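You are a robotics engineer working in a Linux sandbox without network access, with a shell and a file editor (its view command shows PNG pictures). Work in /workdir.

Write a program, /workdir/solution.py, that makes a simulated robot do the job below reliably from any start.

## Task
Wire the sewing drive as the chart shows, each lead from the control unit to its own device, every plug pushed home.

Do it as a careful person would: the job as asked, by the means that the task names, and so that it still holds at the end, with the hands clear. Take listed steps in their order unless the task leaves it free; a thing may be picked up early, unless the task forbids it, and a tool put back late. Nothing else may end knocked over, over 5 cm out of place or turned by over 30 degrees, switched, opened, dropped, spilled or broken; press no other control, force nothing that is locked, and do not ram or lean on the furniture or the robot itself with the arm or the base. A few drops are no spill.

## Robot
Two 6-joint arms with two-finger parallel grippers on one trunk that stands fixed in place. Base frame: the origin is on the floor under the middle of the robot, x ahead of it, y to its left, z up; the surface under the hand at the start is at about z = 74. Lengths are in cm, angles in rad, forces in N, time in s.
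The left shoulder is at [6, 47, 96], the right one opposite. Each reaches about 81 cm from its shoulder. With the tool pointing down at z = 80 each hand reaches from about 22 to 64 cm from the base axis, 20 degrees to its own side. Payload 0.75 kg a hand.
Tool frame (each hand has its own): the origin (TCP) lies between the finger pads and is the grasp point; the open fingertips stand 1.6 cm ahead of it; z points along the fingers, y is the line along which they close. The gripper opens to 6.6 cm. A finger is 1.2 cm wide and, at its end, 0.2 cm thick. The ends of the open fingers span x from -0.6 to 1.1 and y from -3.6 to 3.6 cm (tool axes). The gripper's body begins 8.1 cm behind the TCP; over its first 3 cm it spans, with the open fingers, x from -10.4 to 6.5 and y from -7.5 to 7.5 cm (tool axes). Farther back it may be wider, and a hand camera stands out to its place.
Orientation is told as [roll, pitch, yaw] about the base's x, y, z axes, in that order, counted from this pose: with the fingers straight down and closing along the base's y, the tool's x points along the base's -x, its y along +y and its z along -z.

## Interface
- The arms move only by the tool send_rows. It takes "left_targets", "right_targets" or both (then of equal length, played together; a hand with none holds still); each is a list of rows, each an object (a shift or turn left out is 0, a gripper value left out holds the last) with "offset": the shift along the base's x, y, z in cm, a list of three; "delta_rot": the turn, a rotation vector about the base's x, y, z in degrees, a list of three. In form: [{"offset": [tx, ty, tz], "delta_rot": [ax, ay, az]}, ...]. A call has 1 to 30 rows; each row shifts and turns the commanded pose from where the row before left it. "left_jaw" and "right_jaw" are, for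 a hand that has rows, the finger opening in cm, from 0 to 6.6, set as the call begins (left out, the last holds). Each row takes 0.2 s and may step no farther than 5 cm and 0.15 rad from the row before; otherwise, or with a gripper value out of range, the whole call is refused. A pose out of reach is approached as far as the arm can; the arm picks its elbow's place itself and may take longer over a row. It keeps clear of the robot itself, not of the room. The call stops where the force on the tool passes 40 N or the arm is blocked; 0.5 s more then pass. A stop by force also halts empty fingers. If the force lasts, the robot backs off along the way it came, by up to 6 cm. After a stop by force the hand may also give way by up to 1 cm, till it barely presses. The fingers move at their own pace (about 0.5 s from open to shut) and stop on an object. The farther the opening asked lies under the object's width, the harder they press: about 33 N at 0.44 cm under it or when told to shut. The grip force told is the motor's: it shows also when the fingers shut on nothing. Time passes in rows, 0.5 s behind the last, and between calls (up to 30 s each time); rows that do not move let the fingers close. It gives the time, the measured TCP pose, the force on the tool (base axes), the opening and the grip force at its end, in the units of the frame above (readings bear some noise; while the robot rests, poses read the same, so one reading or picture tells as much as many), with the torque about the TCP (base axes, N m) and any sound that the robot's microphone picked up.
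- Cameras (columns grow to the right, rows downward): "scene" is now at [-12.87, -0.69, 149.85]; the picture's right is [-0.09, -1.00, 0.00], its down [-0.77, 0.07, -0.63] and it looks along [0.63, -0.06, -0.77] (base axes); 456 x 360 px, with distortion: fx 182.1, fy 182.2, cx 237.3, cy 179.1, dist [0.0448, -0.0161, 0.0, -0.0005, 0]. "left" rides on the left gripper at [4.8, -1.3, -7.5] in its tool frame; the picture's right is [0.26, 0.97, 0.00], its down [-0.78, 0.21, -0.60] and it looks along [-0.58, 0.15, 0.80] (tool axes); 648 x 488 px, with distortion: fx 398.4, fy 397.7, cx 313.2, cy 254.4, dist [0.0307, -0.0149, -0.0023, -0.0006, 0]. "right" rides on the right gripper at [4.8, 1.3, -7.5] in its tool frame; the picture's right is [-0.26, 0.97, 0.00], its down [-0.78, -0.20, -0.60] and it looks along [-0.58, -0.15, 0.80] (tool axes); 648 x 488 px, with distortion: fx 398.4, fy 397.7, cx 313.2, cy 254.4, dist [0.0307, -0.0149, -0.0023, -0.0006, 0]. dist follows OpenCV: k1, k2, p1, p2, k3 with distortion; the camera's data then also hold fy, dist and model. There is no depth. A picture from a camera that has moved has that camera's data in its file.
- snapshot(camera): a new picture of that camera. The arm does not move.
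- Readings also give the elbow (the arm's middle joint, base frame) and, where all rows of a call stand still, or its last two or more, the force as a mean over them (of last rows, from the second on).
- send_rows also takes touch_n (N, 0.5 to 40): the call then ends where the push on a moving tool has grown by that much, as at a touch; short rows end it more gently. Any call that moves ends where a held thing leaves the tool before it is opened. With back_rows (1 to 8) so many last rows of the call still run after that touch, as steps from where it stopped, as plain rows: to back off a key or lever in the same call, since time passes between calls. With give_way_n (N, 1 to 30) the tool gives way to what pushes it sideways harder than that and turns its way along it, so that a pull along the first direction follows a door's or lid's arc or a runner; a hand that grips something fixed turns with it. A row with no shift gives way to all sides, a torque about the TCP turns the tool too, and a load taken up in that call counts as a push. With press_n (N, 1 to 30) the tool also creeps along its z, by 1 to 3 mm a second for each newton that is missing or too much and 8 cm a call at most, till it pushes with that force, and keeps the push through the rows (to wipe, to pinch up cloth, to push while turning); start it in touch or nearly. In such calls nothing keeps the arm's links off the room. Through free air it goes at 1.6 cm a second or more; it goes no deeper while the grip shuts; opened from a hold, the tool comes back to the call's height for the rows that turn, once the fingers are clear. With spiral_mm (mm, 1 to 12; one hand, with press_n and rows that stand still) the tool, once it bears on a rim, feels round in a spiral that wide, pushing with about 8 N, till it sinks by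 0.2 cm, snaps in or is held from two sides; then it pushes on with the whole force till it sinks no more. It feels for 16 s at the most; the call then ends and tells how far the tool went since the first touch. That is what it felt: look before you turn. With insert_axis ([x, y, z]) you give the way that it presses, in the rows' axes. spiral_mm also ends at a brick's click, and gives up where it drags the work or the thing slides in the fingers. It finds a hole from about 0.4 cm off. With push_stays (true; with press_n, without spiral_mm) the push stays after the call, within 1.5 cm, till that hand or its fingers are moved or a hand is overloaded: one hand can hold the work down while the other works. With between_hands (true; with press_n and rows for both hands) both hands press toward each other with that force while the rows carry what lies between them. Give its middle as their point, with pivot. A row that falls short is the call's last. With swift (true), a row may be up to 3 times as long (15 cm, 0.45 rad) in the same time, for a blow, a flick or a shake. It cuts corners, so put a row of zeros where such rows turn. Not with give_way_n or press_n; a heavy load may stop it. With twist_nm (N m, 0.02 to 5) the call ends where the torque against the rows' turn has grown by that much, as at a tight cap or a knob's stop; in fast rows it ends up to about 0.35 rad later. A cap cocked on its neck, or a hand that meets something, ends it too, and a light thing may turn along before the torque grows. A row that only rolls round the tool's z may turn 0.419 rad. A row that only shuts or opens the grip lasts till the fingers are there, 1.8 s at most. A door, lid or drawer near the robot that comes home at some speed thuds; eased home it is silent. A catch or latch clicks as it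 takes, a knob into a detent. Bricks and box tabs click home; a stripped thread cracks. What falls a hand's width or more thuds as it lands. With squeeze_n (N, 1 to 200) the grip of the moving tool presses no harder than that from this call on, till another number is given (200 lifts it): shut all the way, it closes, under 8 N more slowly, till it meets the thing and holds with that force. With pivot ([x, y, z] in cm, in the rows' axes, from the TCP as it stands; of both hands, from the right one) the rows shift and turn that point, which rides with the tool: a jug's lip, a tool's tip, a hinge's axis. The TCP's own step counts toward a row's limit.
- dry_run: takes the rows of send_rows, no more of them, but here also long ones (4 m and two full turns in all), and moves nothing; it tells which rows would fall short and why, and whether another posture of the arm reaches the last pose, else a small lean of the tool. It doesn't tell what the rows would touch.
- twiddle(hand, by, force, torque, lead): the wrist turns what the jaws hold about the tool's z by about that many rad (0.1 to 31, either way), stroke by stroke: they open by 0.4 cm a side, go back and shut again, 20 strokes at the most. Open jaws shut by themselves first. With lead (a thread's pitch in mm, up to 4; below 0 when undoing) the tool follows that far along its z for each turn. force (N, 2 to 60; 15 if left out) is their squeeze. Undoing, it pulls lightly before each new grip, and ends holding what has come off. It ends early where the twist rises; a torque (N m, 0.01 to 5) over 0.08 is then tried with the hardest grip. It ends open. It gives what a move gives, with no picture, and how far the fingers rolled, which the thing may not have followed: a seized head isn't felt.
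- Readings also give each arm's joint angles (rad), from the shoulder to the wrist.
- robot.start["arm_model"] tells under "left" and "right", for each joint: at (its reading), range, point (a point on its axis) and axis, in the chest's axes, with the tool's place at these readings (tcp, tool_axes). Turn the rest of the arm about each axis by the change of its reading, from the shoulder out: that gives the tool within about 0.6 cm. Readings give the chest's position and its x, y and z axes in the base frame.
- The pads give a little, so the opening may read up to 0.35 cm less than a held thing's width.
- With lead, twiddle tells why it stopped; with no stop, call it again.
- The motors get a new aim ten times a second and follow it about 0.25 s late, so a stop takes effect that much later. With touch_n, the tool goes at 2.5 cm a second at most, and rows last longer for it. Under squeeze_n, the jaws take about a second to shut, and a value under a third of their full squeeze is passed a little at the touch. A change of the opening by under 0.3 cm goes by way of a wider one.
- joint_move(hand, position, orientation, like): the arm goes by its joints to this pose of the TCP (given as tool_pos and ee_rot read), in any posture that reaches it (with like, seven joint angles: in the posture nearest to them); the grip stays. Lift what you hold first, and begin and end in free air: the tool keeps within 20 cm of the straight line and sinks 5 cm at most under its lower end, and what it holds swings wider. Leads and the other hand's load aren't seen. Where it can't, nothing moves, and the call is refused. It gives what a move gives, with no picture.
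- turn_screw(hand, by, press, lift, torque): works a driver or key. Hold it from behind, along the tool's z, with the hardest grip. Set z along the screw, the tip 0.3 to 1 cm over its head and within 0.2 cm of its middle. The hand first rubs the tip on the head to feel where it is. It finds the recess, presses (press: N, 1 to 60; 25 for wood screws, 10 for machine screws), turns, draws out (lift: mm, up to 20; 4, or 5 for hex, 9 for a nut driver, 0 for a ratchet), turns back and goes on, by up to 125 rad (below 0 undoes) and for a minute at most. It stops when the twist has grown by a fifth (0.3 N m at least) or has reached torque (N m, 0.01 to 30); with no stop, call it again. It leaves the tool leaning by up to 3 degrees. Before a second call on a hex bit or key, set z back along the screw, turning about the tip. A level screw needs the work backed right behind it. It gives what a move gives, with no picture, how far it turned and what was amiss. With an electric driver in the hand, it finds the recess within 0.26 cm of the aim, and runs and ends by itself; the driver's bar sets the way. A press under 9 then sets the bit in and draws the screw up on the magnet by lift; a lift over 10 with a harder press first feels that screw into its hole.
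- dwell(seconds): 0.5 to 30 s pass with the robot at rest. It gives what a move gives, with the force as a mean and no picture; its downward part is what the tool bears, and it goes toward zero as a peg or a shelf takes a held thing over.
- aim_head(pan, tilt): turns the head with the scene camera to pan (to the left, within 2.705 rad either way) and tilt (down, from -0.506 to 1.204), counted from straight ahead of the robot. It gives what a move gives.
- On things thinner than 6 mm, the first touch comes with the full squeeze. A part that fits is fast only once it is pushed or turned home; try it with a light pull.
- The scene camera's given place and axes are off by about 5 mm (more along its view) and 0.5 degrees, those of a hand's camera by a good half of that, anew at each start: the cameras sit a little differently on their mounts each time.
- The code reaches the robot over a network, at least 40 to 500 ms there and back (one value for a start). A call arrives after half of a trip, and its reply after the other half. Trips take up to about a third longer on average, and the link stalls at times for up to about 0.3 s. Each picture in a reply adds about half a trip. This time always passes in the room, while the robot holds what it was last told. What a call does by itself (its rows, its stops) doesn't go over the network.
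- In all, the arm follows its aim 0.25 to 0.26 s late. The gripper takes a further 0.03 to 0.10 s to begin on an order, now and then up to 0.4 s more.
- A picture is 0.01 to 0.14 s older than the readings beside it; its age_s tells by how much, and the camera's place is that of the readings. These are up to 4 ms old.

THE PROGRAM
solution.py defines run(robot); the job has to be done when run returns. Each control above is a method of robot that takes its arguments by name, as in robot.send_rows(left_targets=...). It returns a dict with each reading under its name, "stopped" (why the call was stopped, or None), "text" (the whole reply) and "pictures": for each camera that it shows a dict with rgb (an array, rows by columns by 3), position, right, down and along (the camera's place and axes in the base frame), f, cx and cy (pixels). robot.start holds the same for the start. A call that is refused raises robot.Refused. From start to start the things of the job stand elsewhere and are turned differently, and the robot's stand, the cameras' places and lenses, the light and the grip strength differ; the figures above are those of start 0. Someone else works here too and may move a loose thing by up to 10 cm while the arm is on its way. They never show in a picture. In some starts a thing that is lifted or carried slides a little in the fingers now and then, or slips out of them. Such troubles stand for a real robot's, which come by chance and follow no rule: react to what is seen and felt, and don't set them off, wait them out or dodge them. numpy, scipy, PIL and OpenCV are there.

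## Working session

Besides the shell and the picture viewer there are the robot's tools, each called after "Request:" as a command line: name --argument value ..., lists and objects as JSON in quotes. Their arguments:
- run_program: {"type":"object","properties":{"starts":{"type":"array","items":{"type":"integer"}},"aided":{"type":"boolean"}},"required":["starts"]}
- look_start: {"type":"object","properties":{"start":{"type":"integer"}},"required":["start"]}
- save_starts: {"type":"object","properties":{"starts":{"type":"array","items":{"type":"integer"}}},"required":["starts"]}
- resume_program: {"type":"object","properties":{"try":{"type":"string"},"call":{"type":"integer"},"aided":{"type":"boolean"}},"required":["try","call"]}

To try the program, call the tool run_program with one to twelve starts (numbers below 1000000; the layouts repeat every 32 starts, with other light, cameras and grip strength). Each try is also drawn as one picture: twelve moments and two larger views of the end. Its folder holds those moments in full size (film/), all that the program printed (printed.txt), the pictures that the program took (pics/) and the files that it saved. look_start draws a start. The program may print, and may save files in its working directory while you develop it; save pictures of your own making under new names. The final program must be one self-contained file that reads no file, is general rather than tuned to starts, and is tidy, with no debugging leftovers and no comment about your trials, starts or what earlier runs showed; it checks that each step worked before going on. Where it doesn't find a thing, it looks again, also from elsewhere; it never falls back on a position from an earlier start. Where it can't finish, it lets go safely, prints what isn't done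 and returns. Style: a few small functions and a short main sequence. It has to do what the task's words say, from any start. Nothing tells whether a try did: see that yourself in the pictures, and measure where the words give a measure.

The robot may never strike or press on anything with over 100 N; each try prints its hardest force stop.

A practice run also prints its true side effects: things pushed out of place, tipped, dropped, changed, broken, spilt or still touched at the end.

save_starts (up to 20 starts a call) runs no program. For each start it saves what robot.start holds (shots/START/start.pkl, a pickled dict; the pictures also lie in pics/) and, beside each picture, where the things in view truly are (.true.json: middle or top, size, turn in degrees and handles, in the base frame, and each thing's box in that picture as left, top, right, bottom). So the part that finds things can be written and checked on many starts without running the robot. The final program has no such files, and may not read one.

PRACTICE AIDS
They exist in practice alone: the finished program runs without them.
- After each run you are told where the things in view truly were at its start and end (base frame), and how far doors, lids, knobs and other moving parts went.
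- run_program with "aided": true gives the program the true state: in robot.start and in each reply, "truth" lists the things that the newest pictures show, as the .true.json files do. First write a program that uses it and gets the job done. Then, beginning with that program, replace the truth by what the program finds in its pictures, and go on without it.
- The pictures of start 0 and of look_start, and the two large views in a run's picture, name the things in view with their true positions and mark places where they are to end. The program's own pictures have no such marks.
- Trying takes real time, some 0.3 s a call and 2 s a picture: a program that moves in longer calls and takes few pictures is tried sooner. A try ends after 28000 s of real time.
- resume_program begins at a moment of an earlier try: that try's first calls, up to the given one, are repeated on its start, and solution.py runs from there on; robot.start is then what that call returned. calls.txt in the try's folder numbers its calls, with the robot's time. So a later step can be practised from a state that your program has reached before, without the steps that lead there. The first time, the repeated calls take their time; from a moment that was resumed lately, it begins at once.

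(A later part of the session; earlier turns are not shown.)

```bash
cd /workdir && cat src/b_rig.py src/ce_plugs.py src/e_table.py
```

```text
# ---------------------------------------------------------------- the drive's parts

SOCKET_Z = 3.2
PLATE = (1.405, 1.11)   # half width and height of a socket's plate
HOLES = {"jack": (0.36,), "flat": (0.76, 0.28), "square": (0.65, 0.445), "barrel": (0.315,)}
Box = namedtuple("Box", "y half_width height dark")
Circuit = namedtuple("Circuit", "name kind unit_y device")
CONTROL_UNIT = Box(0.0, 11.35, 7.43, True)
CIRCUITS = [   # in the order of the chart's rows
    Circuit("pedal", "jack", 8.4, Box(37.0, 4.1, 6.37, True)),
    Circuit("motor", "flat", 4.2, Box(22.5, 4.9, 6.3, False)),
    Circuit("panel", "square", 0.0, Box(-20.0, 4.6, 6.35, False)),
    Circuit("needle", "jack", -4.2, Box(-30.5, 2.68, 6.3, False)),
    Circuit("lamp", "barrel", -8.4, Box(-39.5, 2.8, 6.33, True)),
]
BOXES = [CONTROL_UNIT] + [c.device for c in CIRCUITS]
BOX_DEPTH = 5.0
CHART = pose((7.7, -4.57, 0.6), turn(np.radians(30) * Y))
CHART_ROWS = 23.5 - 3.735 * np.arange(5)
CHART_PLUGS = (7.15, -5.35)
TABLE_EDGE_X = -28.0


def outline(y, z, half_y, half_z, bright_outside, slack, sides="lrtb", step=0.35, trim=0.15):
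    """Points on a rectangle in the plane x = 0; a row is place, tangent, bright side, slack."""
    rows = []
    for side in sides:
        out = {"l": Y, "r": -Y, "t": Z, "b": -Z}[side]
        along, reach, half = (Z, half_y, half_z) if side in "lr" else (Y, half_z, half_y)
        for s in np.linspace(trim - half, half - trim, max(2, int(2 * half / step))):
            place = y * Y + z * Z + reach * out + s * along
            rows.append(np.r_[place, along, out if bright_outside else -out, slack])
    return rows


def socket_edges(y, kind, dark_box):
    rows = outline(y, SOCKET_Z, *PLATE, not dark_box, 0.01 if dark_box else 0.02)
    hole = HOLES[kind]
    if len(hole) == 2:
        return rows + outline(y, SOCKET_Z, *hole, True, 0.01, step=0.2, trim=0.1)
    spokes = [turn(a * X) @ Y for a in np.arange(12) * np.pi / 6]
    return rows + [np.r_[y * Y + SOCKET_Z * Z + hole[0] * s, np.cross(X, s), s, 0.01] for s in spokes]


def chart_edges():
    rows = outline(13.88, 16.0, 5.45, 9.7, True, 0.03, "lb", 0.7, 0.7)
    rows += outline(0.05, 15.0, 21.0, 15.0, False, 0.05, "lr", 1.5, 0.7)
    for v in CHART_ROWS:
        rows += outline(13.88, v + 1.85, 5.45, 0.85, True, 0.03, "r", 0.6)
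        rows += outline(-12.9, v, 6.35, 1.57, True, 0.03, "tbr", 1.0, 0.7)
        rows += outline(0.9, v, 5.0, 0.37, True, 0.04, "b", 0.7, 0.7)
        for u in CHART_PLUGS:
            rows += outline(u, v, 1.25, 0.85, True, 0.04, "tb", 0.6, 0.35)
    rows, axes = np.array(rows), CHART[:3, :3].T
    return np.c_[apply(CHART, rows[:, :3]), rows[:, 3:6] @ axes, rows[:, 6:9] @ axes, rows[:, 9]]


def drive_edges():
    rows = []
    for c in CIRCUITS:
        rows += socket_edges(c.unit_y, c.kind, True) + socket_edges(c.device.y, c.kind, c.device.dark)
    for b in BOXES:
        foot = 0.2 if b.dark else 0.31
        rows += outline(b.y, (b.height + foot) / 2, b.half_width, (b.height - foot) / 2, b.dark, 0.06, "lrb", 0.6, 0.4)
        rows += outline(b.y, b.height / 2, b.half_width, b.height / 2 - 0.12, True, 0.1, "t", 0.8, 0.4)
    return np.array(rows)


DRIVE_EDGES, CHART_EDGES = drive_edges(), chart_edges()

# One finger as convex parts in the tool frame, y counted outward from its pad.
FINGER = [
    np.array([(-0.62, 0, 1.65), (0.62, 0, 1.65), (-0.62, 0.25, 1.65), (0.62, 0.25, 1.65),
              (-1.25, 0, -3), (-1.25, 2.0, -3), (1.8, 0, -3), (1.8, 2.0, -3),
              (-1.8, 0, -7), (-1.8, 3, -7), (2.0, 0.2, -5.5), (2.0, 2.3, -5.5)]),
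    np.array([(1.9 + 0.95 * np.cos(a), y, -4.9 + 0.95 * np.sin(a))
              for a in np.arange(12) * np.pi / 6 for y in (0.5, 2.5)]
             + [(2, 0.9, -6.6), (1, 3.2, -6.6), (2, 3.2, -6.6)]),
]


def block(low, high, step=1.2):
    """Points on the faces of a box."""
    points = np.array(list(product(*[np.linspace(a, b, int((b - a) / step) + 2) for a, b in zip(low, high)])))
    return points[((points == low) | (points == high)).any(1)]


# The rest of the hand in the tool frame: its rail, its camera, the housing opposite that, and the wrist.
HAND = np.concatenate([block((-2.5, -7.5, -11), (3, 7.5, -8.1)), block((3, -3, -12), (7, 3, -7)),
                       block((-10.4, -2.2, -14.5), (-2.5, 2.2, -9)), block((-3, -3, -21), (3, 3, -11), 2.5)])
HAND_CORNERS = np.c_[HAND, np.ones(len(HAND))][ConvexHull(HAND).vertices]
FINGER_POINTS = np.concatenate([s * FINGER[0][:4] + (1 - s) * FINGER[0][[4, 6, 5, 7]] for s in np.linspace(0.2, 0.8, 4)]
                               + FINGER)
# What stands on the bench, each as its lowest and highest corner: the boxes with a margin at their brows,
# the treadle, the motor, the sensor's knob, the lamp's neck and head, and the leaning chart in steps.
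FIXTURES = [((x, b.y - b.half_width, z), (BOX_DEPTH + 0.5, b.y + b.half_width, b.height + 0.1))
            for b in BOXES for x, z in ((0, 0), (-0.5, b.height - 0.6))] + [
    ((0, 32.5, 0), (24, 41.5, 7)), ((5, 14, 0), (16, 32, 11.5)), ((0.4, -32.6, 0), (4.6, -28.4, 9.6)),
    ((1.6, -40.4, 0), (3.4, -38.6, 24)), ((4, -43, 14), (20, -31, 26)),
] + [((5.6 + 0.577 * z, -30, z), (40, 21, z + 4)) for z in range(0, 28, 4)]


# ---------------------------------------------------------------- plugs

COLOURS = ("yellow", "red", "green", "blue", "white")
# A plug's frame lies in the middle of its body, x toward its tip.
BODY_END = 1.5
Shape = namedtuple("Shape", "half_width half_height tip round body")
Plug = namedtuple("Plug", "colour pose score")


def rod(*rings, sides=8):
    """Corners of a body along x; each ring is its place and its half width across the flats."""
    angles = (np.arange(sides) + 0.5) * 2 * np.pi / sides
    return np.array([(x, r * np.cos(a), r * np.sin(a)) for x, flats in rings
                     for r in [flats / np.cos(np.pi / sides)] for a in angles])


def rounded_block(half, radius):
    corners = np.array(list(product((-1, 1), repeat=3))) * (np.array(half) - radius)
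    bulges = radius * unit(np.array([d for d in product((-1.0, 0.0, 1.0), repeat=3) if any(d)]))
    points = (corners[:, None] + bulges).reshape(-1, 3)
    return points[ConvexHull(points).vertices]


ROUND_BODY = rod((-1.49, 0.7), (-1.45, 0.74), (1.45, 0.74), (1.49, 0.7))
FLAT_BODY = rounded_block((1.495, 0.993, 0.7), 0.2)
BOOT = rod((-BODY_END, 0.425), (-2.47, 0.285), sides=16)
SHAPES = {"jack": Shape(0.75, 0.75, 3.0, True, ROUND_BODY), "barrel": Shape(0.75, 0.75, 0.95, True, ROUND_BODY),
          "flat": Shape(1.0, 0.7, 0.9, False, FLAT_BODY), "square": Shape(1.0, 0.7, 1.3, False, FLAT_BODY)}

CELL = 0.15
TABLE_CORNER = np.array([TABLE_EDGE_X - 6, -75.0])
TABLE_GRID = np.dstack([*np.meshgrid(np.arange(TABLE_CORNER[0], 6, CELL), np.arange(TABLE_CORNER[1], 75, CELL),
                                     indexing="ij")])
TABLE_GRID = np.dstack([TABLE_GRID, np.full(TABLE_GRID.shape[:2], 0.6)])


def wood_colour(view):
    """The table's colour in this picture, or None where too little of it shows."""
    grid = TABLE_GRID[::6, ::6]
    pixels, shown = view.project(grid)
    colours = view.sample(view.rgb, pixels)[shown & (grid[..., 0] < -1)].astype(float)
    red, green, blue = colours.T
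    colours = colours[(red > 1.1 * green) & (red < 1.6 * green) & (blue > 0.4 * green) & (blue < 0.85 * green)]
    return np.median(colours, axis=0) if len(colours) > 100 else None


def colour_shares(rgb, wood):
    """How surely each pixel has each lead's colour, judged against the table's colour."""
    red, green, blue = np.moveaxis((cv2.GaussianBlur(rgb.astype(np.float32), (0, 0), 0.8) + 3) / np.float32(wood + 3), -1, 0)
    u, v = np.log(red / green), np.log(blue / green)
    lit = ramp(np.maximum(np.maximum(red, green), 0.7 * blue), 0.22, 0.32)
    return {"yellow": lit * ramp(-v, 0.22, 0.42) * ramp(np.abs(u + 0.04), 0.3, 0.2),
            "red": lit * ramp(u, 0.16, 0.34),
            "green": lit * ramp(-u - 0.66 * v, 0.18, 0.34) * ramp(-u, 0.2, 0.35),
            "blue": lit * ramp(v, 0.52, 0.66),
            "white": ramp(v, 0.17, 0.28) * ramp(v, 0.62, 0.52) * ramp(np.abs(u + 0.66 * v), 0.2, 0.12)
            * ramp(blue, 0.9, 1.2)}


def shadow(corners, eye):
    """The outline that a convex body covers on the table's grid, seen from eye."""
    flat = eye[:2] + (corners[:, :2] - eye[:2]) * (eye[2] - TABLE_GRID[0, 0, 2]) / (eye[2] - corners[:, 2:])
    return cv2.convexHull(flat.astype(np.float32))[:, 0]


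def plug_template(shape, lying, eye, half=26):
    """Weights round a plug that lies like this: positive on it, negative next to it."""
    def mask(corners):
        image = np.zeros((2 * half + 1, 2 * half + 1), np.uint8)
        outline_ = (shadow(apply(lying, corners), eye) - lying[:2, 3]) / CELL + half
        return cv2.fillConvexPoly(image, np.round(16 * outline_[:, ::-1]).astype(np.int32), 1, shift=4)
    body, boot = mask(shape.body * 0.95), mask(BOOT * [1, 0.8, 0.8])
    cable = mask(rod((-2.4, 0.3), (-3.4, 0.6)))
    ring = cv2.dilate(body | boot, cv2.getStructuringElement(cv2.MORPH_ELLIPSE, (7, 7)))
    weights = np.where(body, 1, np.where(boot, 2, -1.0 * ring * (1 - cable))).astype(np.float32)
    return weights / np.abs(weights).sum()


def match_plug(signal, cell, shape, eye, reach=10, half=26):
    """The best way for a plug to lie near this cell of the table's grid, and its score."""
    patch = cv2.getRectSubPix(signal, (2 * (reach + half) + 1,) * 2, (float(cell[1]), float(cell[0])))
    postures = [(0, shape.half_height, 0)] + ([] if shape.round else [(np.pi / 2, shape.half_width, 0.06)])
    best = (-1, None)
    for (roll, height, doubt), yaw in product(postures, np.arange(36) * np.pi / 18):
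        lying = pose(TABLE_GRID[cell] * [1, 1, 0] + height * Z, turn(yaw * Z) @ turn(roll * X))
        scores = cv2.matchTemplate(patch, plug_template(shape, lying, eye, half), cv2.TM_CCORR) - doubt
        if scores.max() > best[0]:
            off = CELL * (np.array(np.unravel_index(scores.argmax(), scores.shape)) - reach)
            best = (scores.max(), shifted(lying, (*off, 0)))
    return best


def detect_plugs(share, known, colour, shape, eye):
    """Plugs in one colour's share of the table's grid."""
    signal = ((2 * share - 1) * known).astype(np.float32)
    thickness = cv2.distanceTransform(cv2.morphologyEx((signal > 0).astype(np.uint8), cv2.MORPH_CLOSE, np.ones((2, 2))),
                                      cv2.DIST_L2, 5) * CELL
    thickness[thickness > 2] = 0
    plugs = []
    for _ in range(6):
        cell = np.unravel_index(thickness.argmax(), thickness.shape)
        if thickness[cell] < 0.5:
            break
        score, lying = match_plug(signal, cell, shape, eye)
        cv2.circle(thickness, (int(cell[1]), int(cell[0])), 7, 0, -1)
        if score > 0.45 and all(np.linalg.norm(lying[:3, 3] - p.pose[:3, 3]) > 1.3 for p in plugs):
            plugs.append(Plug(colour, lying, score))
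            covered = np.round((shadow(apply(lying, shape.body), eye) - TABLE_CORNER) / CELL).astype(np.int32)[:, ::-1]
            cv2.fillConvexPoly(thickness, covered, 0)
            cv2.fillConvexPoly(signal, covered, 0)
    return plugs


def silhouette(corners, eye):
    """Edge points round a convex body as seen from eye."""
    ahead = unit(corners.mean(0) - eye)
    across = unit(np.cross(ahead, np.eye(3)[np.abs(ahead).argmin()]))
    rays = corners - eye
    flat = np.c_[rays @ across, rays @ np.cross(ahead, across)] / (rays @ ahead)[:, None]
    rim = corners[cv2.convexHull(np.float32(1000 * flat), returnPoints=False)[:, 0]]
    sides = np.roll(rim, 1, axis=0) - rim
    counts = (np.linalg.norm(sides, axis=1) / 0.1).astype(int)
    side = np.repeat(np.arange(len(rim)), counts)
    share = (np.arange(len(side)) - (np.cumsum(counts) - counts)[side] + 0.5) / counts[side]
    places = rim[side] + share[:, None] * sides[side]
    return np.c_[places, unit(sides[side]), unit(corners.mean(0) - places), np.full(len(side), 0.01)]


def behind(planes, points, eye):
    """Whether the ray from eye to each point meets the convex body with these faces."""
    start, speed = planes[:, :3] @ eye + planes[:, 3], (points - eye) @ planes[:, :3].T
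    meets = -start / np.where(np.abs(speed) < 1e-9, 1e-9, speed)
    return np.where(speed < 0, meets, 0).max(1) < np.minimum(np.where(speed >= 0, meets, 9).min(1), 0.995)


def plug_edges(view, shape, camera):
    """A plug's outline in its own frame, less what the fingers hide."""
    eye = camera[:3, 3]
    body, boot = silhouette(shape.body, eye), silhouette(BOOT, eye)
    body = body[~behind(BOOT_FACES, eye + 2 * (body[:, :3] - eye), eye)]
    boot = boot[~behind(ConvexHull(1.05 * shape.body).equations, eye + 2 * (boot[:, :3] - eye), eye) & (np.abs(boot[:, 3]) > 0.5)]
    edges = np.r_[body, boot]
    in_tool = view.mount @ inverse(camera)
    for side, faces in product((1, -1), FINGER_FACES):
        points = apply(in_tool, np.r_[[eye], edges[:, :3]]) * [1, side, 1] - (view.opening / 2 + 0.08) * Y
        edges = edges[~behind(faces, points[1:], points[0])]
    return edges


BOOT_FACES = ConvexHull(rod((-BODY_END, 0.5), (-4, 0.4))).equations
FINGER_FACES = [ConvexHull(part).equations for part in FINGER]


def fit_plug(view, colour, shape, expected, spread, tries=((0,) * 6,)):
    """The plug's pose on the bench from its outline, with the share of that outline that was seen.

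    spread tells how far the pose may be off and tries where else to start, both in the plug's axes.
    """
    inward = slopes_of(cv2.GaussianBlur(view.shares[colour], (0, 0), 2))
    contrast = np.sqrt((slopes_of(cv2.GaussianBlur(view.rgb.astype(np.float32), (0, 0), 0.9)) ** 2).sum((2, 3)))
    steepness = np.hypot(inward[..., 0], inward[..., 1])
    slopes = np.dstack([inward * (contrast * ramp(steepness, 0.03, 0.08) / (steepness + 1e-6))[..., None], view.slopes[..., 2]])
    camera = inverse(expected) @ view.camera
    lever = np.eye(6)
    lever[:3, 3:] = np.cross(np.eye(3), camera[:3, 3]).T
    stiffness = np.linalg.inv(lever @ np.diag(np.square(spread)) @ lever.T)
    bare = copy(view)
    bare.hidden = np.zeros_like(view.hidden)
    pixel = view.f / np.linalg.norm(camera[:3, 3])
    gates = [max(1.2, pixel * g) for g in (0.3, 0.2, 0.14, 0.1, 0.06, 0.04, 0.03, 0.03)]
    fits = [fit_edges(bare, inverse(nudged(np.eye(4), np.array(start, float))) @ camera, lambda c: plug_edges(view, shape, c),
                      slopes, camera, stiffness, gates) for start in tries]
    camera, _, match = max(fits, key=lambda fit: fit[2].sum() * fit[2].mean())
    return Plug(colour, view.camera @ inverse(camera), match.mean())


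def is_reversed(view, plug):
    """Whether the lead's colour goes on beyond the end taken for the tip rather than the one taken for the boot."""
    beyond = np.linspace(2.0, 2.9, 10)[:, None] * X
    pixels, shown = view.project(apply(plug.pose, [-beyond, beyond]))
    boot, tip = view.sample(view.shares[plug.colour], pixels).mean(1)
    note('      ends', boot, tip, shown[0].mean())
    return shown[0].mean() > 0.7 and tip > boot + 0.6

# ---------------------------------------------------------------- what lies on the table

class Lead:
    """A lead, the sockets that it belongs in (by their y), and those in which its plugs are home."""

    def __init__(self, colour, circuit):
        self.colour, self.circuit, self.shape = colour, circuit, SHAPES[circuit.kind]
        self.sockets, self.home = (circuit.unit_y, circuit.device.y), set()
        self.setbacks = 0   # how often it was handled since one of its plugs last went home
        self.landings = []   # where its other plug was laid down after hoisting it

    def empty_sockets(self):
        return [y for y in self.sockets if y not in self.home]

    def place_name(self, y):
        return f"{self.circuit.name} socket of the " + ("control unit" if y == self.circuit.unit_y else "device")


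def home_pose(y, roll=0.0):
    return pose((-BODY_END, y, SOCKET_Z), turn(roll * X))


def upright(plug):
    """The frame at a plug with its x along the plug and its z straight up."""
    return pose(plug[:3, 3], turn(np.arctan2(plug[1, 0], plug[0, 0]) * Z))


def on_its_side(plug, shape):
    return not shape.round and abs(plug[2, 1]) > 0.7


def whole(shape):
    """Corners of a plug's parts: its body, its boot and its tip."""
    return [shape.body, BOOT, rod((BODY_END, 0.35), (BODY_END + shape.tip, 0.35))]


def cells_of(points):
    return np.round((points[..., :2] - TABLE_CORNER) / CELL).astype(np.int32)[..., ::-1]


def covered(image, frames, along, across, step=CELL):
    """The marked area of a map in two strips, on either side of the x axis of a frame or of a stack of them."""
    xs, ys = np.arange(*along, step), np.arange(*across, step)
    xs, ys = [grid.ravel() for grid in np.meshgrid(xs, np.r_[ys, -ys])]
    points = np.swapaxes(frames[..., [0, 1, 3]] @ np.array([xs, ys, np.ones_like(xs)]), -1, -2)
    values = View.sample(image, cells_of(points).reshape(-1, len(xs), 2))
    return values.sum(1).reshape(frames.shape[:-2]) * step ** 2


class Table:
    """The loose plugs and the cables on the table, as the newest pictures have them."""

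    def __init__(self, leads):
        self.leads = leads
        self.cables = {colour: np.zeros(TABLE_GRID.shape[:2], bool) for colour in COLOURS}
        self.plugs = []
        self.disturb()

    def disturb(self):
        """From now on, nothing counts as freshly seen."""
        self.fresh, self.seen = [], np.zeros(TABLE_GRID.shape[:2], np.float32)

    def is_fresh(self, plug):
        return any(plug is p for p in self.fresh)

    def forget(self, plug):
        self.plugs = [p for p in self.plugs if p is not plug]

    def lose(self, lead):
        self.plugs = [p for p in self.plugs if p.colour != lead.colour]

    def trust(self, plug):
        self.plugs.append(plug)
        self.fresh.append(plug)

    def loose(self, lead):
        return [p for p in self.plugs if p.colour == lead.colour]

    def shows_cable(self, lead, place):
        return (np.linalg.norm(TABLE_GRID[self.cables[lead.colour]][:, :2] - place, axis=1) < 10).sum() > 20

    def update(self, view):
        eye, camera = view.camera[:3, 3], inverse(view.camera)
        for lead in self.leads.values():
            for y in lead.home:
                view.hide(apply(camera @ home_pose(y), np.r_[lead.shape.body, BOOT]), 3)
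        rays = eye - TABLE_GRID
        pixels, known = view.project(TABLE_GRID)
        known &= (TABLE_GRID[..., 0] < -0.4) & (np.hypot(rays[..., 0], rays[..., 1]) < 1.5 * rays[..., 2])
        shares = {colour: view.sample(view.shares[colour], pixels) for colour in COLOURS}
        shares["white"] *= (TABLE_GRID[..., 0] > TABLE_EDGE_X + 0.8) & (np.abs(TABLE_GRID[..., 1]) < 60)
        anything = np.max(list(shares.values()), axis=0)
        for colour, lead in self.leads.items():
            share = shares[colour]
            if lead.empty_sockets():
                found = detect_plugs(share, known & (anything < share + 0.5), colour, lead.shape, eye)
                self.merge(lead, found, known)
                for plug, part in product(found, (1.08 * lead.shape.body, BOOT)):
                    cv2.fillConvexPoly(share, cells_of(shadow(apply(plug.pose, part), eye)), 0)
            self.cables[colour][known] = share[known] > 0.6
        for plug in self.plugs:   # a metal tip looks like white cable
            tip = rod((BODY_END, 0.6), (BODY_END + self.leads[plug.colour].shape.tip + 0.3, 0.6))
            cv2.fillConvexPoly(self.cables["white"].view(np.uint8), cells_of(shadow(apply(plug.pose, tip), eye)), 0)
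        self.seen[known] = 1

    def merge(self, lead, found, known):
        """Takes a picture's plugs of one lead in place of those that it should have shown."""
        def in_sight(plug):
            columns, rows = cells_of(apply(plug.pose, 1.3 * lead.shape.body)).T
            return known[np.clip(rows, 0, len(known) - 1), np.clip(columns, 0, known.shape[1] - 1)].all()

        old = [p for p in self.loose(lead)
               if not in_sight(p) or (self.is_fresh(p) and any(apart(p.pose, f.pose) < 1.5 for f in found))]
        self.fresh += found
        kept = []
        for plug in sorted(found + old, key=lambda p: -p.score - 0.25 * self.is_fresh(p)):
            if all(apart(plug.pose, p.pose) > 1.5 for p in kept):
                kept.append(plug)
        self.lose(lead)
        self.plugs += kept[:len(lead.empty_sockets())]

    def crowd(self, but):
        """Maps of the cables and of the loose plugs, without this one plug or this whole lead.

        A finished lead counts more, since its loop stands above the table and can be pulled out.
        """
        cables = np.max([self.cables[c] * np.float32(1 if lead.empty_sockets() else 1.5)
                         for c, lead in self.leads.items() if lead is not but], axis=0)
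        plugs = np.zeros_like(cables)
        for plug in self.plugs:
            lead = self.leads[plug.colour]
            for part in whole(lead.shape) if plug is not but and lead is not but else ():
                cv2.fillConvexPoly(plugs, cv2.convexHull(cells_of(apply(plug.pose, part))), 1)
        return cables, plugs
```

```bash
cd /workdir && cat src/d_arm.py; cat build.py; cat ed.py; cat ev.sh rng.sh; grep -n "located" src/*.py
```

```text
# ---------------------------------------------------------------- arms

ALONG_FOREARM = np.array([[0, 0, -1], [0, 1, 0], [1, 0, 0]], float)   # wrist axes in the tool frame
# Expected errors: the six joints' zeros, the arm's base on the bench, the camera on the hand.
ERROR_SIZES = np.array([0.03, 0.01, 0.01, 0.06, 0.04, 0.06] + [3, 8, 0.4, 0.008, 0.008, 0.03]
                       + [0.25, 0.25, 0.45, 0.005, 0.005, 0.005])
JOINT_RANGES = np.array([[-3.0, 0.1, 0.55, -2.9, 0.2, -3.04], [3.0, 2.0, 2.7, 2.9, 2.18, 3.04]])
# How far each joint's command has to swing before a joint that turns back moves again.
DEAD_BANDS = np.array([0.005, 0.029, 0.013, 0.005, 0.009, 0.005])
JOINT_STIFFNESS = np.array([7000, 17500, 17500, 3500, 5500, 2000])   # N cm / rad
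BENCH_GUESS = np.array([50.0, -2.0, 74.0])   # in the robot's frame; only aims the first look
PLATFORM_X, PLATFORM_Z = 17.5, 87.0   # the hand has to stay ahead of or above the robot's own platform
OPEN = 6.6
SHORTFALLS = ("out of reach", "commanded pose is now the measured")


def camera_of(picture):
    axes = np.array([picture["right"], picture["down"], picture["along"]], float).T
    return pose(picture["position"], Rotation.from_matrix(axes).as_matrix())


class Arm:
    """One arm, calibrated against the bench from its own pictures as it works.

    Its joints are: waist, rise of the upper arm, bend of the elbow and the wrist's roll, bend and twist.
    """

    def __init__(self, robot, name):
        self.robot, self.name, self.side = robot, name, 1 if name == "left" else -1
        model = robot.start["arm_model"][name]
        shoulder, elbow, wrist = np.array(model["point"])[[1, 3, 5]]
        self.shoulder = shoulder + robot.start["chest position"]
        self.upper, self.fore, self.hand = np.linalg.norm([elbow - shoulder, wrist - elbow, model["tcp"] - wrist], axis=1)
        self.read(robot.start)
        self.command = self.forward(self.q)
        self.plain_mount = inverse(self.command) @ camera_of(robot.start["pictures"][name])
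        self.bench_guess = BENCH_GUESS.copy()
        self.errors, self.spread = np.zeros(18), np.diag(ERROR_SIZES ** 2)
        self.sightings = []
        self.wanted, self.way, self.lead = self.q, np.zeros(6), np.zeros(6)
        self.wood = None

    def forward(self, q, with_axes=False):
        """The tool's pose in the robot's frame as the robot itself reckons it."""
        waist = turn(q[0] * Z)
        elbow = self.shoulder + self.upper * (waist @ turn(-q[1] * Y))[:, 0]
        forearm = waist @ turn((q[2] - q[1]) * Y)
        wrist = elbow + self.fore * forearm[:, 0]
        rolled = forearm @ turn(q[3] * X)
        hand = rolled @ turn(q[4] * Y) @ turn(q[5] * X)
        T = pose(wrist + self.hand * hand[:, 0], hand @ ALONG_FOREARM.T)
        if not with_axes:
            return T
        return (T, np.array([self.shoulder, self.shoulder, elbow, wrist, wrist, wrist]),
                np.array([Z, -waist[:, 1], waist[:, 1], forearm[:, 0], rolled[:, 1], hand[:, 0]]))

    def backward(self, T):
        """The joints for a pose in the robot's frame, or for a stack of poses."""
        x, y, z = np.moveaxis(T[..., :3, 3] - self.hand * T[..., :3, 2] - self.shoulder, -1, 0)
        cosine = (x * x + y * y + z * z - self.upper ** 2 - self.fore ** 2) / (2 * self.upper * self.fore)
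        waist, bend = np.arctan2(y, x), np.arccos(np.clip(cosine, -1, 1))
        rise = np.arctan2(z, np.hypot(x, y)) + np.arctan2(self.fore * np.sin(bend), self.upper + self.fore * np.cos(bend))
        along = np.stack([np.cos(waist), np.sin(waist), np.tan(rise - bend)], -1) * np.cos(rise - bend)[..., None]
        across = np.stack([-np.sin(waist), np.cos(waist), 0 * waist], -1)
        W = np.stack([along, across, np.cross(along, across)], -2) @ T[..., :3, :3] @ ALONG_FOREARM
        return np.stack([waist, rise, bend, np.arctan2(W[..., 1, 0], -W[..., 2, 0]),
                         np.arccos(np.clip(W[..., 0, 0], -1, 1)), np.arctan2(W[..., 0, 1], W[..., 0, 2])], -1)

    def base(self):
        """The robot's frame in the bench frame, as this arm's pictures have it."""
        return nudged(pose(self.shoulder - self.bench_guess), self.errors[6:12]) @ pose(-self.shoulder)

    def mount(self):
        return self.plain_mount @ nudged(np.eye(4), self.errors[12:])

    def tool(self, q=None):
        return self.base() @ self.forward((self.q if q is None else q) + self.errors[:6])

    def joints_for(self, T):
        q = self.backward(inverse(self.base()) @ T) - self.errors[:6]
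        q[..., 5] = wrap(q[..., 5])
        return q

    def room(self, T):
        """How far, in rad, the joints stay from their limits at this pose; nearness to the platform counts alike."""
        q = self.joints_for(T)
        free = np.minimum(q - JOINT_RANGES[0], JOINT_RANGES[1] - q)
        free[..., 3] = free[..., 3] * np.sin(q[..., 4]) - 0.1   # a nearly straight wrist rolls far for a small turn
        x, _, z = np.moveaxis((inverse(self.base()) @ T)[..., :3, :] @ HAND_CORNERS.T, -2, 0)
        return np.minimum(free.min(-1), 0.15 * np.maximum(x - PLATFORM_X, z - PLATFORM_Z).min(-1))

    def camera_model(self, q):
        """The camera's pose at these joints, and how each of the errors moves it."""
        base = self.base()
        T, points, axes = self.forward(q + self.errors[:6], True)
        camera = base @ T @ self.mount()
        points, axes = apply(base, points), axes @ base[:3, :3].T
        J = np.zeros((6, 18))
        J[:, :6] = np.c_[np.cross(axes, camera[:3, 3] - points), axes].T
        J[:, 6:12] = np.eye(6)
        J[:3, 9:12] = np.cross(np.eye(3), camera[:3, 3] - points[0]).T
        J[:3, 12:15] = J[3:, 15:] = camera[:3, :3]
        return camera, J

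    def calibrate(self):
        """Fits the errors to all sightings of the bench; those near the present posture count most."""
        for round_ in range(4):
            A, b = np.diag(ERROR_SIZES ** -2.0), -self.errors / ERROR_SIZES ** 2
            for q, seen, information in self.sightings:
                camera, J = self.camera_model(q)
                far = min(np.linalg.norm((q - self.q) * [2, 2, 1, 0.5, 0.5, 0.5]), 1.5)
                noise = np.diag([0.015 + 0.04 * far] * 3 + [0.001 + 0.001 * far] * 3) ** 2
                W, miss = np.linalg.solve(np.eye(6) + information @ noise, information), gap(seen, camera)
                if round_ > 1:
                    W = W / (1 + miss @ W @ miss / 12)
                A, b = A + J.T @ W @ J, b + J.T @ W @ miss
            self.errors = self.errors + np.linalg.solve(A, b)
        self.spread = np.linalg.inv(A)

    def read(self, reply):
        axes = Rotation.from_euler("xyz", reply[self.name + "_ee_rot"]).as_matrix() @ DOWN
        self.q = self.backward(pose(reply[self.name + "_tool_pos"], axes))
        self.opening = reply[self.name + "_width"]
        self.force = np.array(reply[self.name + "_wrist_force"], float)
        self.reply = reply

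    def holds(self):
        return self.opening > 0.2 and self.reply[self.name + "_grip_force"] > 5

    def look(self):
        """Takes a picture; what it shows of the bench improves the calibration."""
        picture = self.robot.snapshot(camera=self.name)["pictures"][self.name]
        self.q = self.backward(camera_of(picture) @ inverse(self.plain_mount))
        camera, J = self.camera_model(self.q)
        view = View(picture, camera, self.mount(), self.opening, 4 if len(self.sightings) > 4 else 10)
        sighting = locate_camera(DRIVE_EDGES, view, J @ self.spread @ J.T)
        if sighting:
            self.sightings.append((self.q, *sighting))
            self.calibrate()
            view.camera = self.camera_model(self.q)[0]
        view.located = sighting is not None
        wood = wood_colour(view)
        self.wood = self.wood if wood is None else wood
        view.shares = None if self.wood is None else colour_shares(view.rgb, self.wood)
        return view

    def send(self, commands, opening=None):
        """Plays these commanded poses as rows; returns why the robot stopped short, if it did."""
        rows, jaw = [], {} if opening is None else {self.name + "_jaw": float(opening)}
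        elbow_step = 0.03 if self.holds() else 0.06
        for T in commands:
            step, bend = gap(T, self.command), abs(self.backward(T)[2] - self.backward(self.command)[2])
            parts = int(max(np.linalg.norm(step[:3]) / 4.9, np.linalg.norm(step[3:]) / 0.145, bend / elbow_step)) + 1
            rows += [{"offset": (step[:3] / parts).tolist(), "delta_rot": np.degrees(step[3:] / parts).tolist()}] * parts
            self.command = T
        for first in range(0, len(rows), 30):
            try:
                self.read(self.robot.send_rows(**{self.name + "_targets": rows[first:first + 30]}, **jaw))
                stopped = self.reply["stopped"] or next((words for words in SHORTFALLS if words in self.reply["text"]), None)
            except self.robot.Refused as refusal:
                stopped = str(refusal)
            if stopped:
                self.command = self.forward(self.q)
                return stopped
        return None

    def grip(self, opening):
        self.send([self.command] * 3, opening)

    def take_up_friction(self, change):
        """Lets the command lead the joints that this change moves by their friction; tells which those are."""
        moving = np.abs(change) > 0.002
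        way = np.where(moving, np.sign(change), self.way)
        self.lead, self.way = self.lead + (way - self.way) * DEAD_BANDS / 2, way
        return moving

    def follow(self, path, learning=1.0, opening=None):
        """Moves the tool through these poses, and learns from what it lags at the end."""
        commands, q = [], self.q if learning == 1 else self.wanted
        for T in path:
            self.wanted = self.joints_for(T)
            q = np.where(self.take_up_friction(self.wanted - q), self.wanted, q)
            commands.append(self.forward(self.wanted + self.lead))
        stopped = self.send(commands, opening)
        if stopped or apart(self.tool(), path[-1]) > 3.5:
            self.way, self.lead = np.zeros(6), np.zeros(6)
            if np.linalg.norm(self.force) < 25:
                self.command = self.forward(self.q)
            raise Trouble(f"the {self.name} arm fell short: {stopped or 'something holds it back'}")
        self.lead = self.lead + learning * np.clip(wrap(self.wanted - self.q), -0.03, 0.03)

    def go(self, goal, stride=1.5):
        self.follow(line(self.tool(), goal, stride))

    def ease(self, goal, count=26):
        """Moves along a line, starting and stopping softly, so that a hanging lead does not swing."""
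        start = self.tool()
        self.follow([nudged(start, gap(goal, start) * (1 - np.cos(a)) / 2) for a in np.linspace(0, np.pi, count + 1)[1:]])

    def glide(self, start, goal, stride):
        """Moves along a line in short steps, making up for the error after each."""
        for T in line(start, goal, stride):
            self.follow([T], learning=0.45)

    def swing(self, start, goal, stride):
        """Poses from start to goal with the joints turning evenly and the height changing evenly."""
        first, last = self.joints_for(start), self.joints_for(goal)
        count = int(max(np.linalg.norm(goal[:3, 3] - start[:3, 3]), 25 * np.abs(last - first).max()) / stride) + 1
        shares = np.arange(1, count + 1) / count
        poses = [self.tool(first + s * (last - first)) for s in shares]
        return [shifted(T, (s * goal[2, 3] + (1 - s) * start[2, 3] - T[2, 3]) * Z) for s, T in zip(shares, poses)]

    def push(self, goal, force):
        """Aims at goal and bears on along the bench's x with about this force; the joints are not alike in stiffness."""
        q = self.joints_for(goal)
        self.take_up_friction(self.joints_for(shifted(goal, 0.3 * np.sign(force) * X)) - q)
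        T, points, axes = self.forward(q, True)
        torques = np.cross(axes, apply(T, (0, 0, 1.3)) - points) @ self.base()[0, :3] * force
        return self.send([self.forward(q + self.lead + torques / JOINT_STIFFNESS)])

    def relax(self):
        self.lead, self.way = self.lead - self.way * DEAD_BANDS / 2, np.zeros(6)
        self.send([self.forward(self.q + self.lead)])


import glob,re
src=''.join(open(f).read() for f in sorted(glob.glob('/workdir/src/*.py')))
out='\n'.join(l for l in src.split('\n') if not l.strip().startswith('note('))
open('/workdir/final.py','w').write(out.rstrip()+'\n');compile(out,'final','exec')
assert 'note(' not in out
print(len(out.split('\n')),'lines, longest',max(map(len,out.split('\n'))))
def sub(f,a,b):
    f='/workdir/src/'+f if '/' not in f else f
    s=open(f).read();assert s.count(a)==1,(f,a,s.count(a));open(f,'w').write(s.replace(a,b))
#!/bin/bash
for d in runs/$1*; do echo "== $d"; grep -E "${3:-JOB|TROUBLE|HOME|route|Trace|Error|TEXT}" $d/out.txt | sed -E 's/ lean -?0.0//; s/ +/ /g; s/ PEEK done \[[^]]*\]//; s/spot False //; s/landing False //; s/landing/land/; s/ 0\.[78] yaw/ y/g; s/the (left|right) arm fell short/short/; s/; the commanded pose.*//' | cut -c1-${2:-150}; done
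#!/bin/bash
awk -v a=$2 -v b=$3 '$1>=a && $1<=b' runs/$1*/out.txt | cut -c1-${4:-170}
src/d_arm.py:141:        view.located = sighting is not None
src/g_work.py:295:        note('hold fit', view.located, seen.score, gap(inverse(expected) @ seen.pose, np.eye(4)) * [1, 1, 1, 57, 57, 57], truth_gap(seen), self.arm.opening)
```

```bash
cd /workdir && cp -r src src_v5 && grep -n -i "lean" src_v4/e_table.py src_v4/f_plan.py src_v4/g_work.py | cut -c1-230; cat devtools.py | head -80; cat shots.py; cat t21.py
```

```text
src_v4/e_table.py:10:        self.lean = 0.85   # how its plug is next tipped over if it lies on its side
src_v4/f_plan.py:48:    """Grasps on the body, boot or tip; next to the drive also ones with the hand leaning away from it."""
src_v4/f_plan.py:53:    leans = np.sign(frame[0, 1]) * np.array([0, 0.22, 0.44] if frame[0, 3] > -7 else [0])
src_v4/f_plan.py:54:    for along, lean in product([a for a in ALONGS if a < BODY_END + shape.tip - 1], leans):
src_v4/f_plan.py:56:        reach = height - (inner + FINGER_GAP + 0.1) * abs(np.sin(lean))
src_v4/f_plan.py:60:        cost += 6 * ramp(plug.score, 0.7, 0.45) + 6 * abs(lean)
src_v4/f_plan.py:62:            hold = pose(axes=turn(lean * X)) @ pinch(along, pitch, backward, reach)
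src_v4/f_plan.py:68:                plain = not (backward or lean or on_its_side(plug.pose, shape)) and pitch >= 0 and -1 < along < 0.5
src_v4/f_plan.py:69:                yield Grasp(cost + extra, arm, plug, along, pitch, (arm.name, pitch, backward, lean),
src_v4/f_plan.py:89:def way_down(spots, hold, lean):
src_v4/f_plan.py:90:    """The tool's poses for letting a plug go at these spots; one on its side is let go leaning, to fall flat."""
src_v4/f_plan.py:91:    return spots @ pose((1.2 if lean else 0.3) * Z, turn(lean * X)) @ hold
src_v4/f_plan.py:230:    def best_spot(self, grasp, lean, spots, costs, limit):
src_v4/f_plan.py:232:        tools = way_down(spots, grasp.hold, lean)
src_v4/f_plan.py:247:            lean = lead.lean * on_its_side(plug.pose, lead.shape)
src_v4/f_plan.py:248:            costs = costs + DETOUR + 5 * abs(lean) + 2 * lead.setbacks
src_v4/f_plan.py:250:            cost, spot = self.best_spot(g, lean, spots, g.cost + costs, best.cost)
src_v4/f_plan.py:254:    def refuge(self, grasp, lean, held):
src_v4/f_plan.py:257:        spot = self.best_spot(grasp, lean, spots, costs, np.inf)[1]
src_v4/g_work.py:330:        grasp, lean = self.job.grasp, self.lead.lean * self.sideways
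src_v4/g_work.py:332:            spot = self.place.planner.refuge(grasp, lean, self.plug() if spot is None else spot)
src_v4/g_work.py:333:        note('put down', brief(spot), lean)
src_v4/g_work.py:334:        goal = way_down(spot, grasp.hold, lean)
src_v4/g_work.py:338:        self.lead.lean *= -1 if lean else 1
src_v4/g_work.py:412:    note('JOB', errand.arm.name, plug.colour, 'cost %.1f grasp %.1f' % (job.cost, job.grasp.cost), job.grasp.along, 'pitch %d' % np.degrees(job.grasp.pitch), 'back' * job.grasp.posture[2], 'lean %.1f' % job.gr
import sys,pickle,numpy as np,cv2,time
np.set_printoptions(precision=2,suppress=True,linewidth=220)
def load_lib(parts='abcdefgh'):
    import glob,types
    m=types.ModuleType('lib');sys.modules['lib']=m
    src=''.join(open(f).read() for f in sorted(glob.glob('/workdir/src/*.py')) if f.split('/')[-1][0] in parts)
    import os
    if not os.path.exists('/tmp/lib_all.py') or open('/tmp/lib_all.py').read()!=src: open('/tmp/lib_all.py','w').write(src)
    exec(compile(src,'/tmp/lib_all.py','exec'),m.__dict__);return m
class Spy:
    """records calls and the newest truth"""
    def __init__(s,robot,n=0): s.r=robot;s.start=robot.start;s.Refused=robot.Refused;s.n=n;s.truth=robot.start.get('truth');s.pic=None
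    def __getattr__(s,k):
        if k.startswith('__'): raise AttributeError(k)
        def f(**a):
            s.n+=1;r=getattr(s.r,k)(**a)
            odd=[l for l in r.get('text','').split('\n') if l.strip() and not l.startswith(('left_','right_','chest','t:','head pan','stops so far','heard: snap')) and 'joints allow' not in l]
            if odd and k=='send_rows':
                log(s.n,'   TEXT',' | '.join(odd)[:400])
            if r.get('truth'): s.truth=r['truth']
            if r.get('pictures'): s.pic=list(r['pictures'].values())[0]
            return r
        return f
    def __reduce__(s): return (int,(s.n,))
_out=None
def log(*a):
    global _out
    if _out is None: _out=open('out.txt','w')
    print(*a,file=_out,flush=True)
def true_plugs(truth,o,name):
    out=[]
    for t in truth or []:
        if t['name']==name+' plug': out.append((np.array(t['centre'])-o,np.radians(t['yaw']+90),t['tilt']))
    return out
shots=[]
def install(L,robot):
    import atexit
    def look(a,tag='',name=None):
        c0=a.camera_model(a.q)[0];v=a.look()
        log(robot.n,a.name,'LOOK',tag,v.located,'room %.2f'%a.room(a.tool()),'jump',L.gap(v.camera,c0)*[1,1,1,57,57,57],[ (t['centre'],t['yaw'],t['tilt']) for t in robot.truth or [] if t['name']==str(name)+' plug'])
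        shots.append(dict(name=a.name,pic=robot.pic,camera=v.camera,mount=a.mount(),tool=a.tool(),opening=a.opening,truth=robot.truth,tag=tag,q=a.q))
        pickle.dump(shots,open('shots.pkl','wb'));return v
    def st(a,goal,tag=''):
        log(robot.n,tag,'t',a.reply['t'],'miss',L.gap(a.tool(),goal)*[1,1,1,57,57,57],'lead',L.gap(a.command,a.forward(a.q))[:3],'F',a.force,'w',a.opening,a.reply['stopped'],[l for l in a.reply['text'].split('\n') if not l.startswith(('left','right','chest','t:'))])
    return look,st
"""shots.py run 'sel' cols scale : sel = list of call numbers or lo-hi"""
from devtools import *
from grid import grid
import glob,os
def folder(r): return sorted(glob.glob('/workdir/runs/*/'),key=os.path.getmtime)[-1] if r=='.' else glob.glob('/workdir/runs/'+r+'*/')[0]
def shot(d,n):
    s=pickle.load(open(d+'shots/%04d.pkl'%n,'rb'));s['pic']['rgb']=cv2.imdecode(s['pic']['rgb'],1);return s
def numbers(d,sel):
    al=[int(os.path.basename(f)[:4]) for f in sorted(glob.glob(d+'shots/*.pkl'))];out=[]
    for p in sel.split(','):
        lo,hi=(p.split('-')*2)[:2];out+=[n for n in al if int(lo)<=n<=int(hi)]
    return out
if __name__=='__main__':
    d=folder(sys.argv[1]);ims=[]
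    for n in numbers(d,sys.argv[2]):
        s=shot(d,n);im=s['pic']['rgb'][::-1,::-1,::-1].copy();cv2.putText(im,'%d %s'%(n,s['name'][0]),(5,35),0,1.2,(255,255,0),2);ims.append(im)
    grid(ims,int(sys.argv[3]),'/workdir/v/a.png',flip=False,scale=float(sys.argv[4]))
from shots import *
import gzip
L=load_lib();L.note=lambda *a:None
brief=lambda T:'(%.1f %.1f y%d)'%(*T[:2,3],np.degrees(np.arctan2(T[1,0],T[0,0])))
def load(run,k=0):
    d=folder(run);ck=sorted(glob.glob(d+'ck_*.pkl'),key=lambda f:int(f.split('_')[-1][:-4]))[k]
    p=pickle.load(gzip.open(ck,'rb'));[l.__dict__.update(sockets=(l.circuit.unit_y,l.circuit.device.y),landings=getattr(l,'landings',[])) for l in p.leads.values()];return p
def draw(p,c,pts):
    cv2.polylines(p.table.cables[c].view(np.uint8),[L.cells_of(np.array(pts))],False,1,3)
if __name__=='__main__':
  for run in sys.argv[1:]:
    p=load(run);print(run,"base",p.arms[0].base()[:3,3])
    for k in range(18):
        t=time.time();j=p.planner.next_job()
        if j is L.NO_JOB: print('none',p.undone());break
        g=j.grasp;lead=p.leads[g.plug.colour]
        print('  %.0fs'%(time.time()-t),g.arm.name[0],g.plug.colour,'%.1f g%.1f'%(j.cost,g.cost),'a%.1f p%d'%(g.along,np.degrees(g.pitch)),brief(g.plug.pose),*(['spot',brief(j.spot)] if j.spot is not None else ['to',j.socket]),*(['land',brief(j.landing)] if j.landing is not None else []))
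        p.table.forget(g.plug);p.table.cables[g.plug.colour][:]=False;p.planner.in_hand=lead
        if j.socket is not None: lead.home.add(j.socket)
        if j.landing is not None: p.table.lose(lead);p.table.plugs.append(L.Plug(lead.colour,j.landing,1.0));lead.landings.append(j.landing)
        if j.spot is not None: p.table.plugs.append(L.Plug(lead.colour,j.spot,1.0))
        if not lead.empty_sockets():
            h=np.ptp(lead.sockets)/2;dp=np.sqrt(2*(42/np.pi)**2-h*h);a=np.linspace(0,np.pi,30)
            draw(p,lead.colour,np.c_[-4-dp*np.sin(a),np.mean(lead.sockets)+h*np.cos(a)])
```

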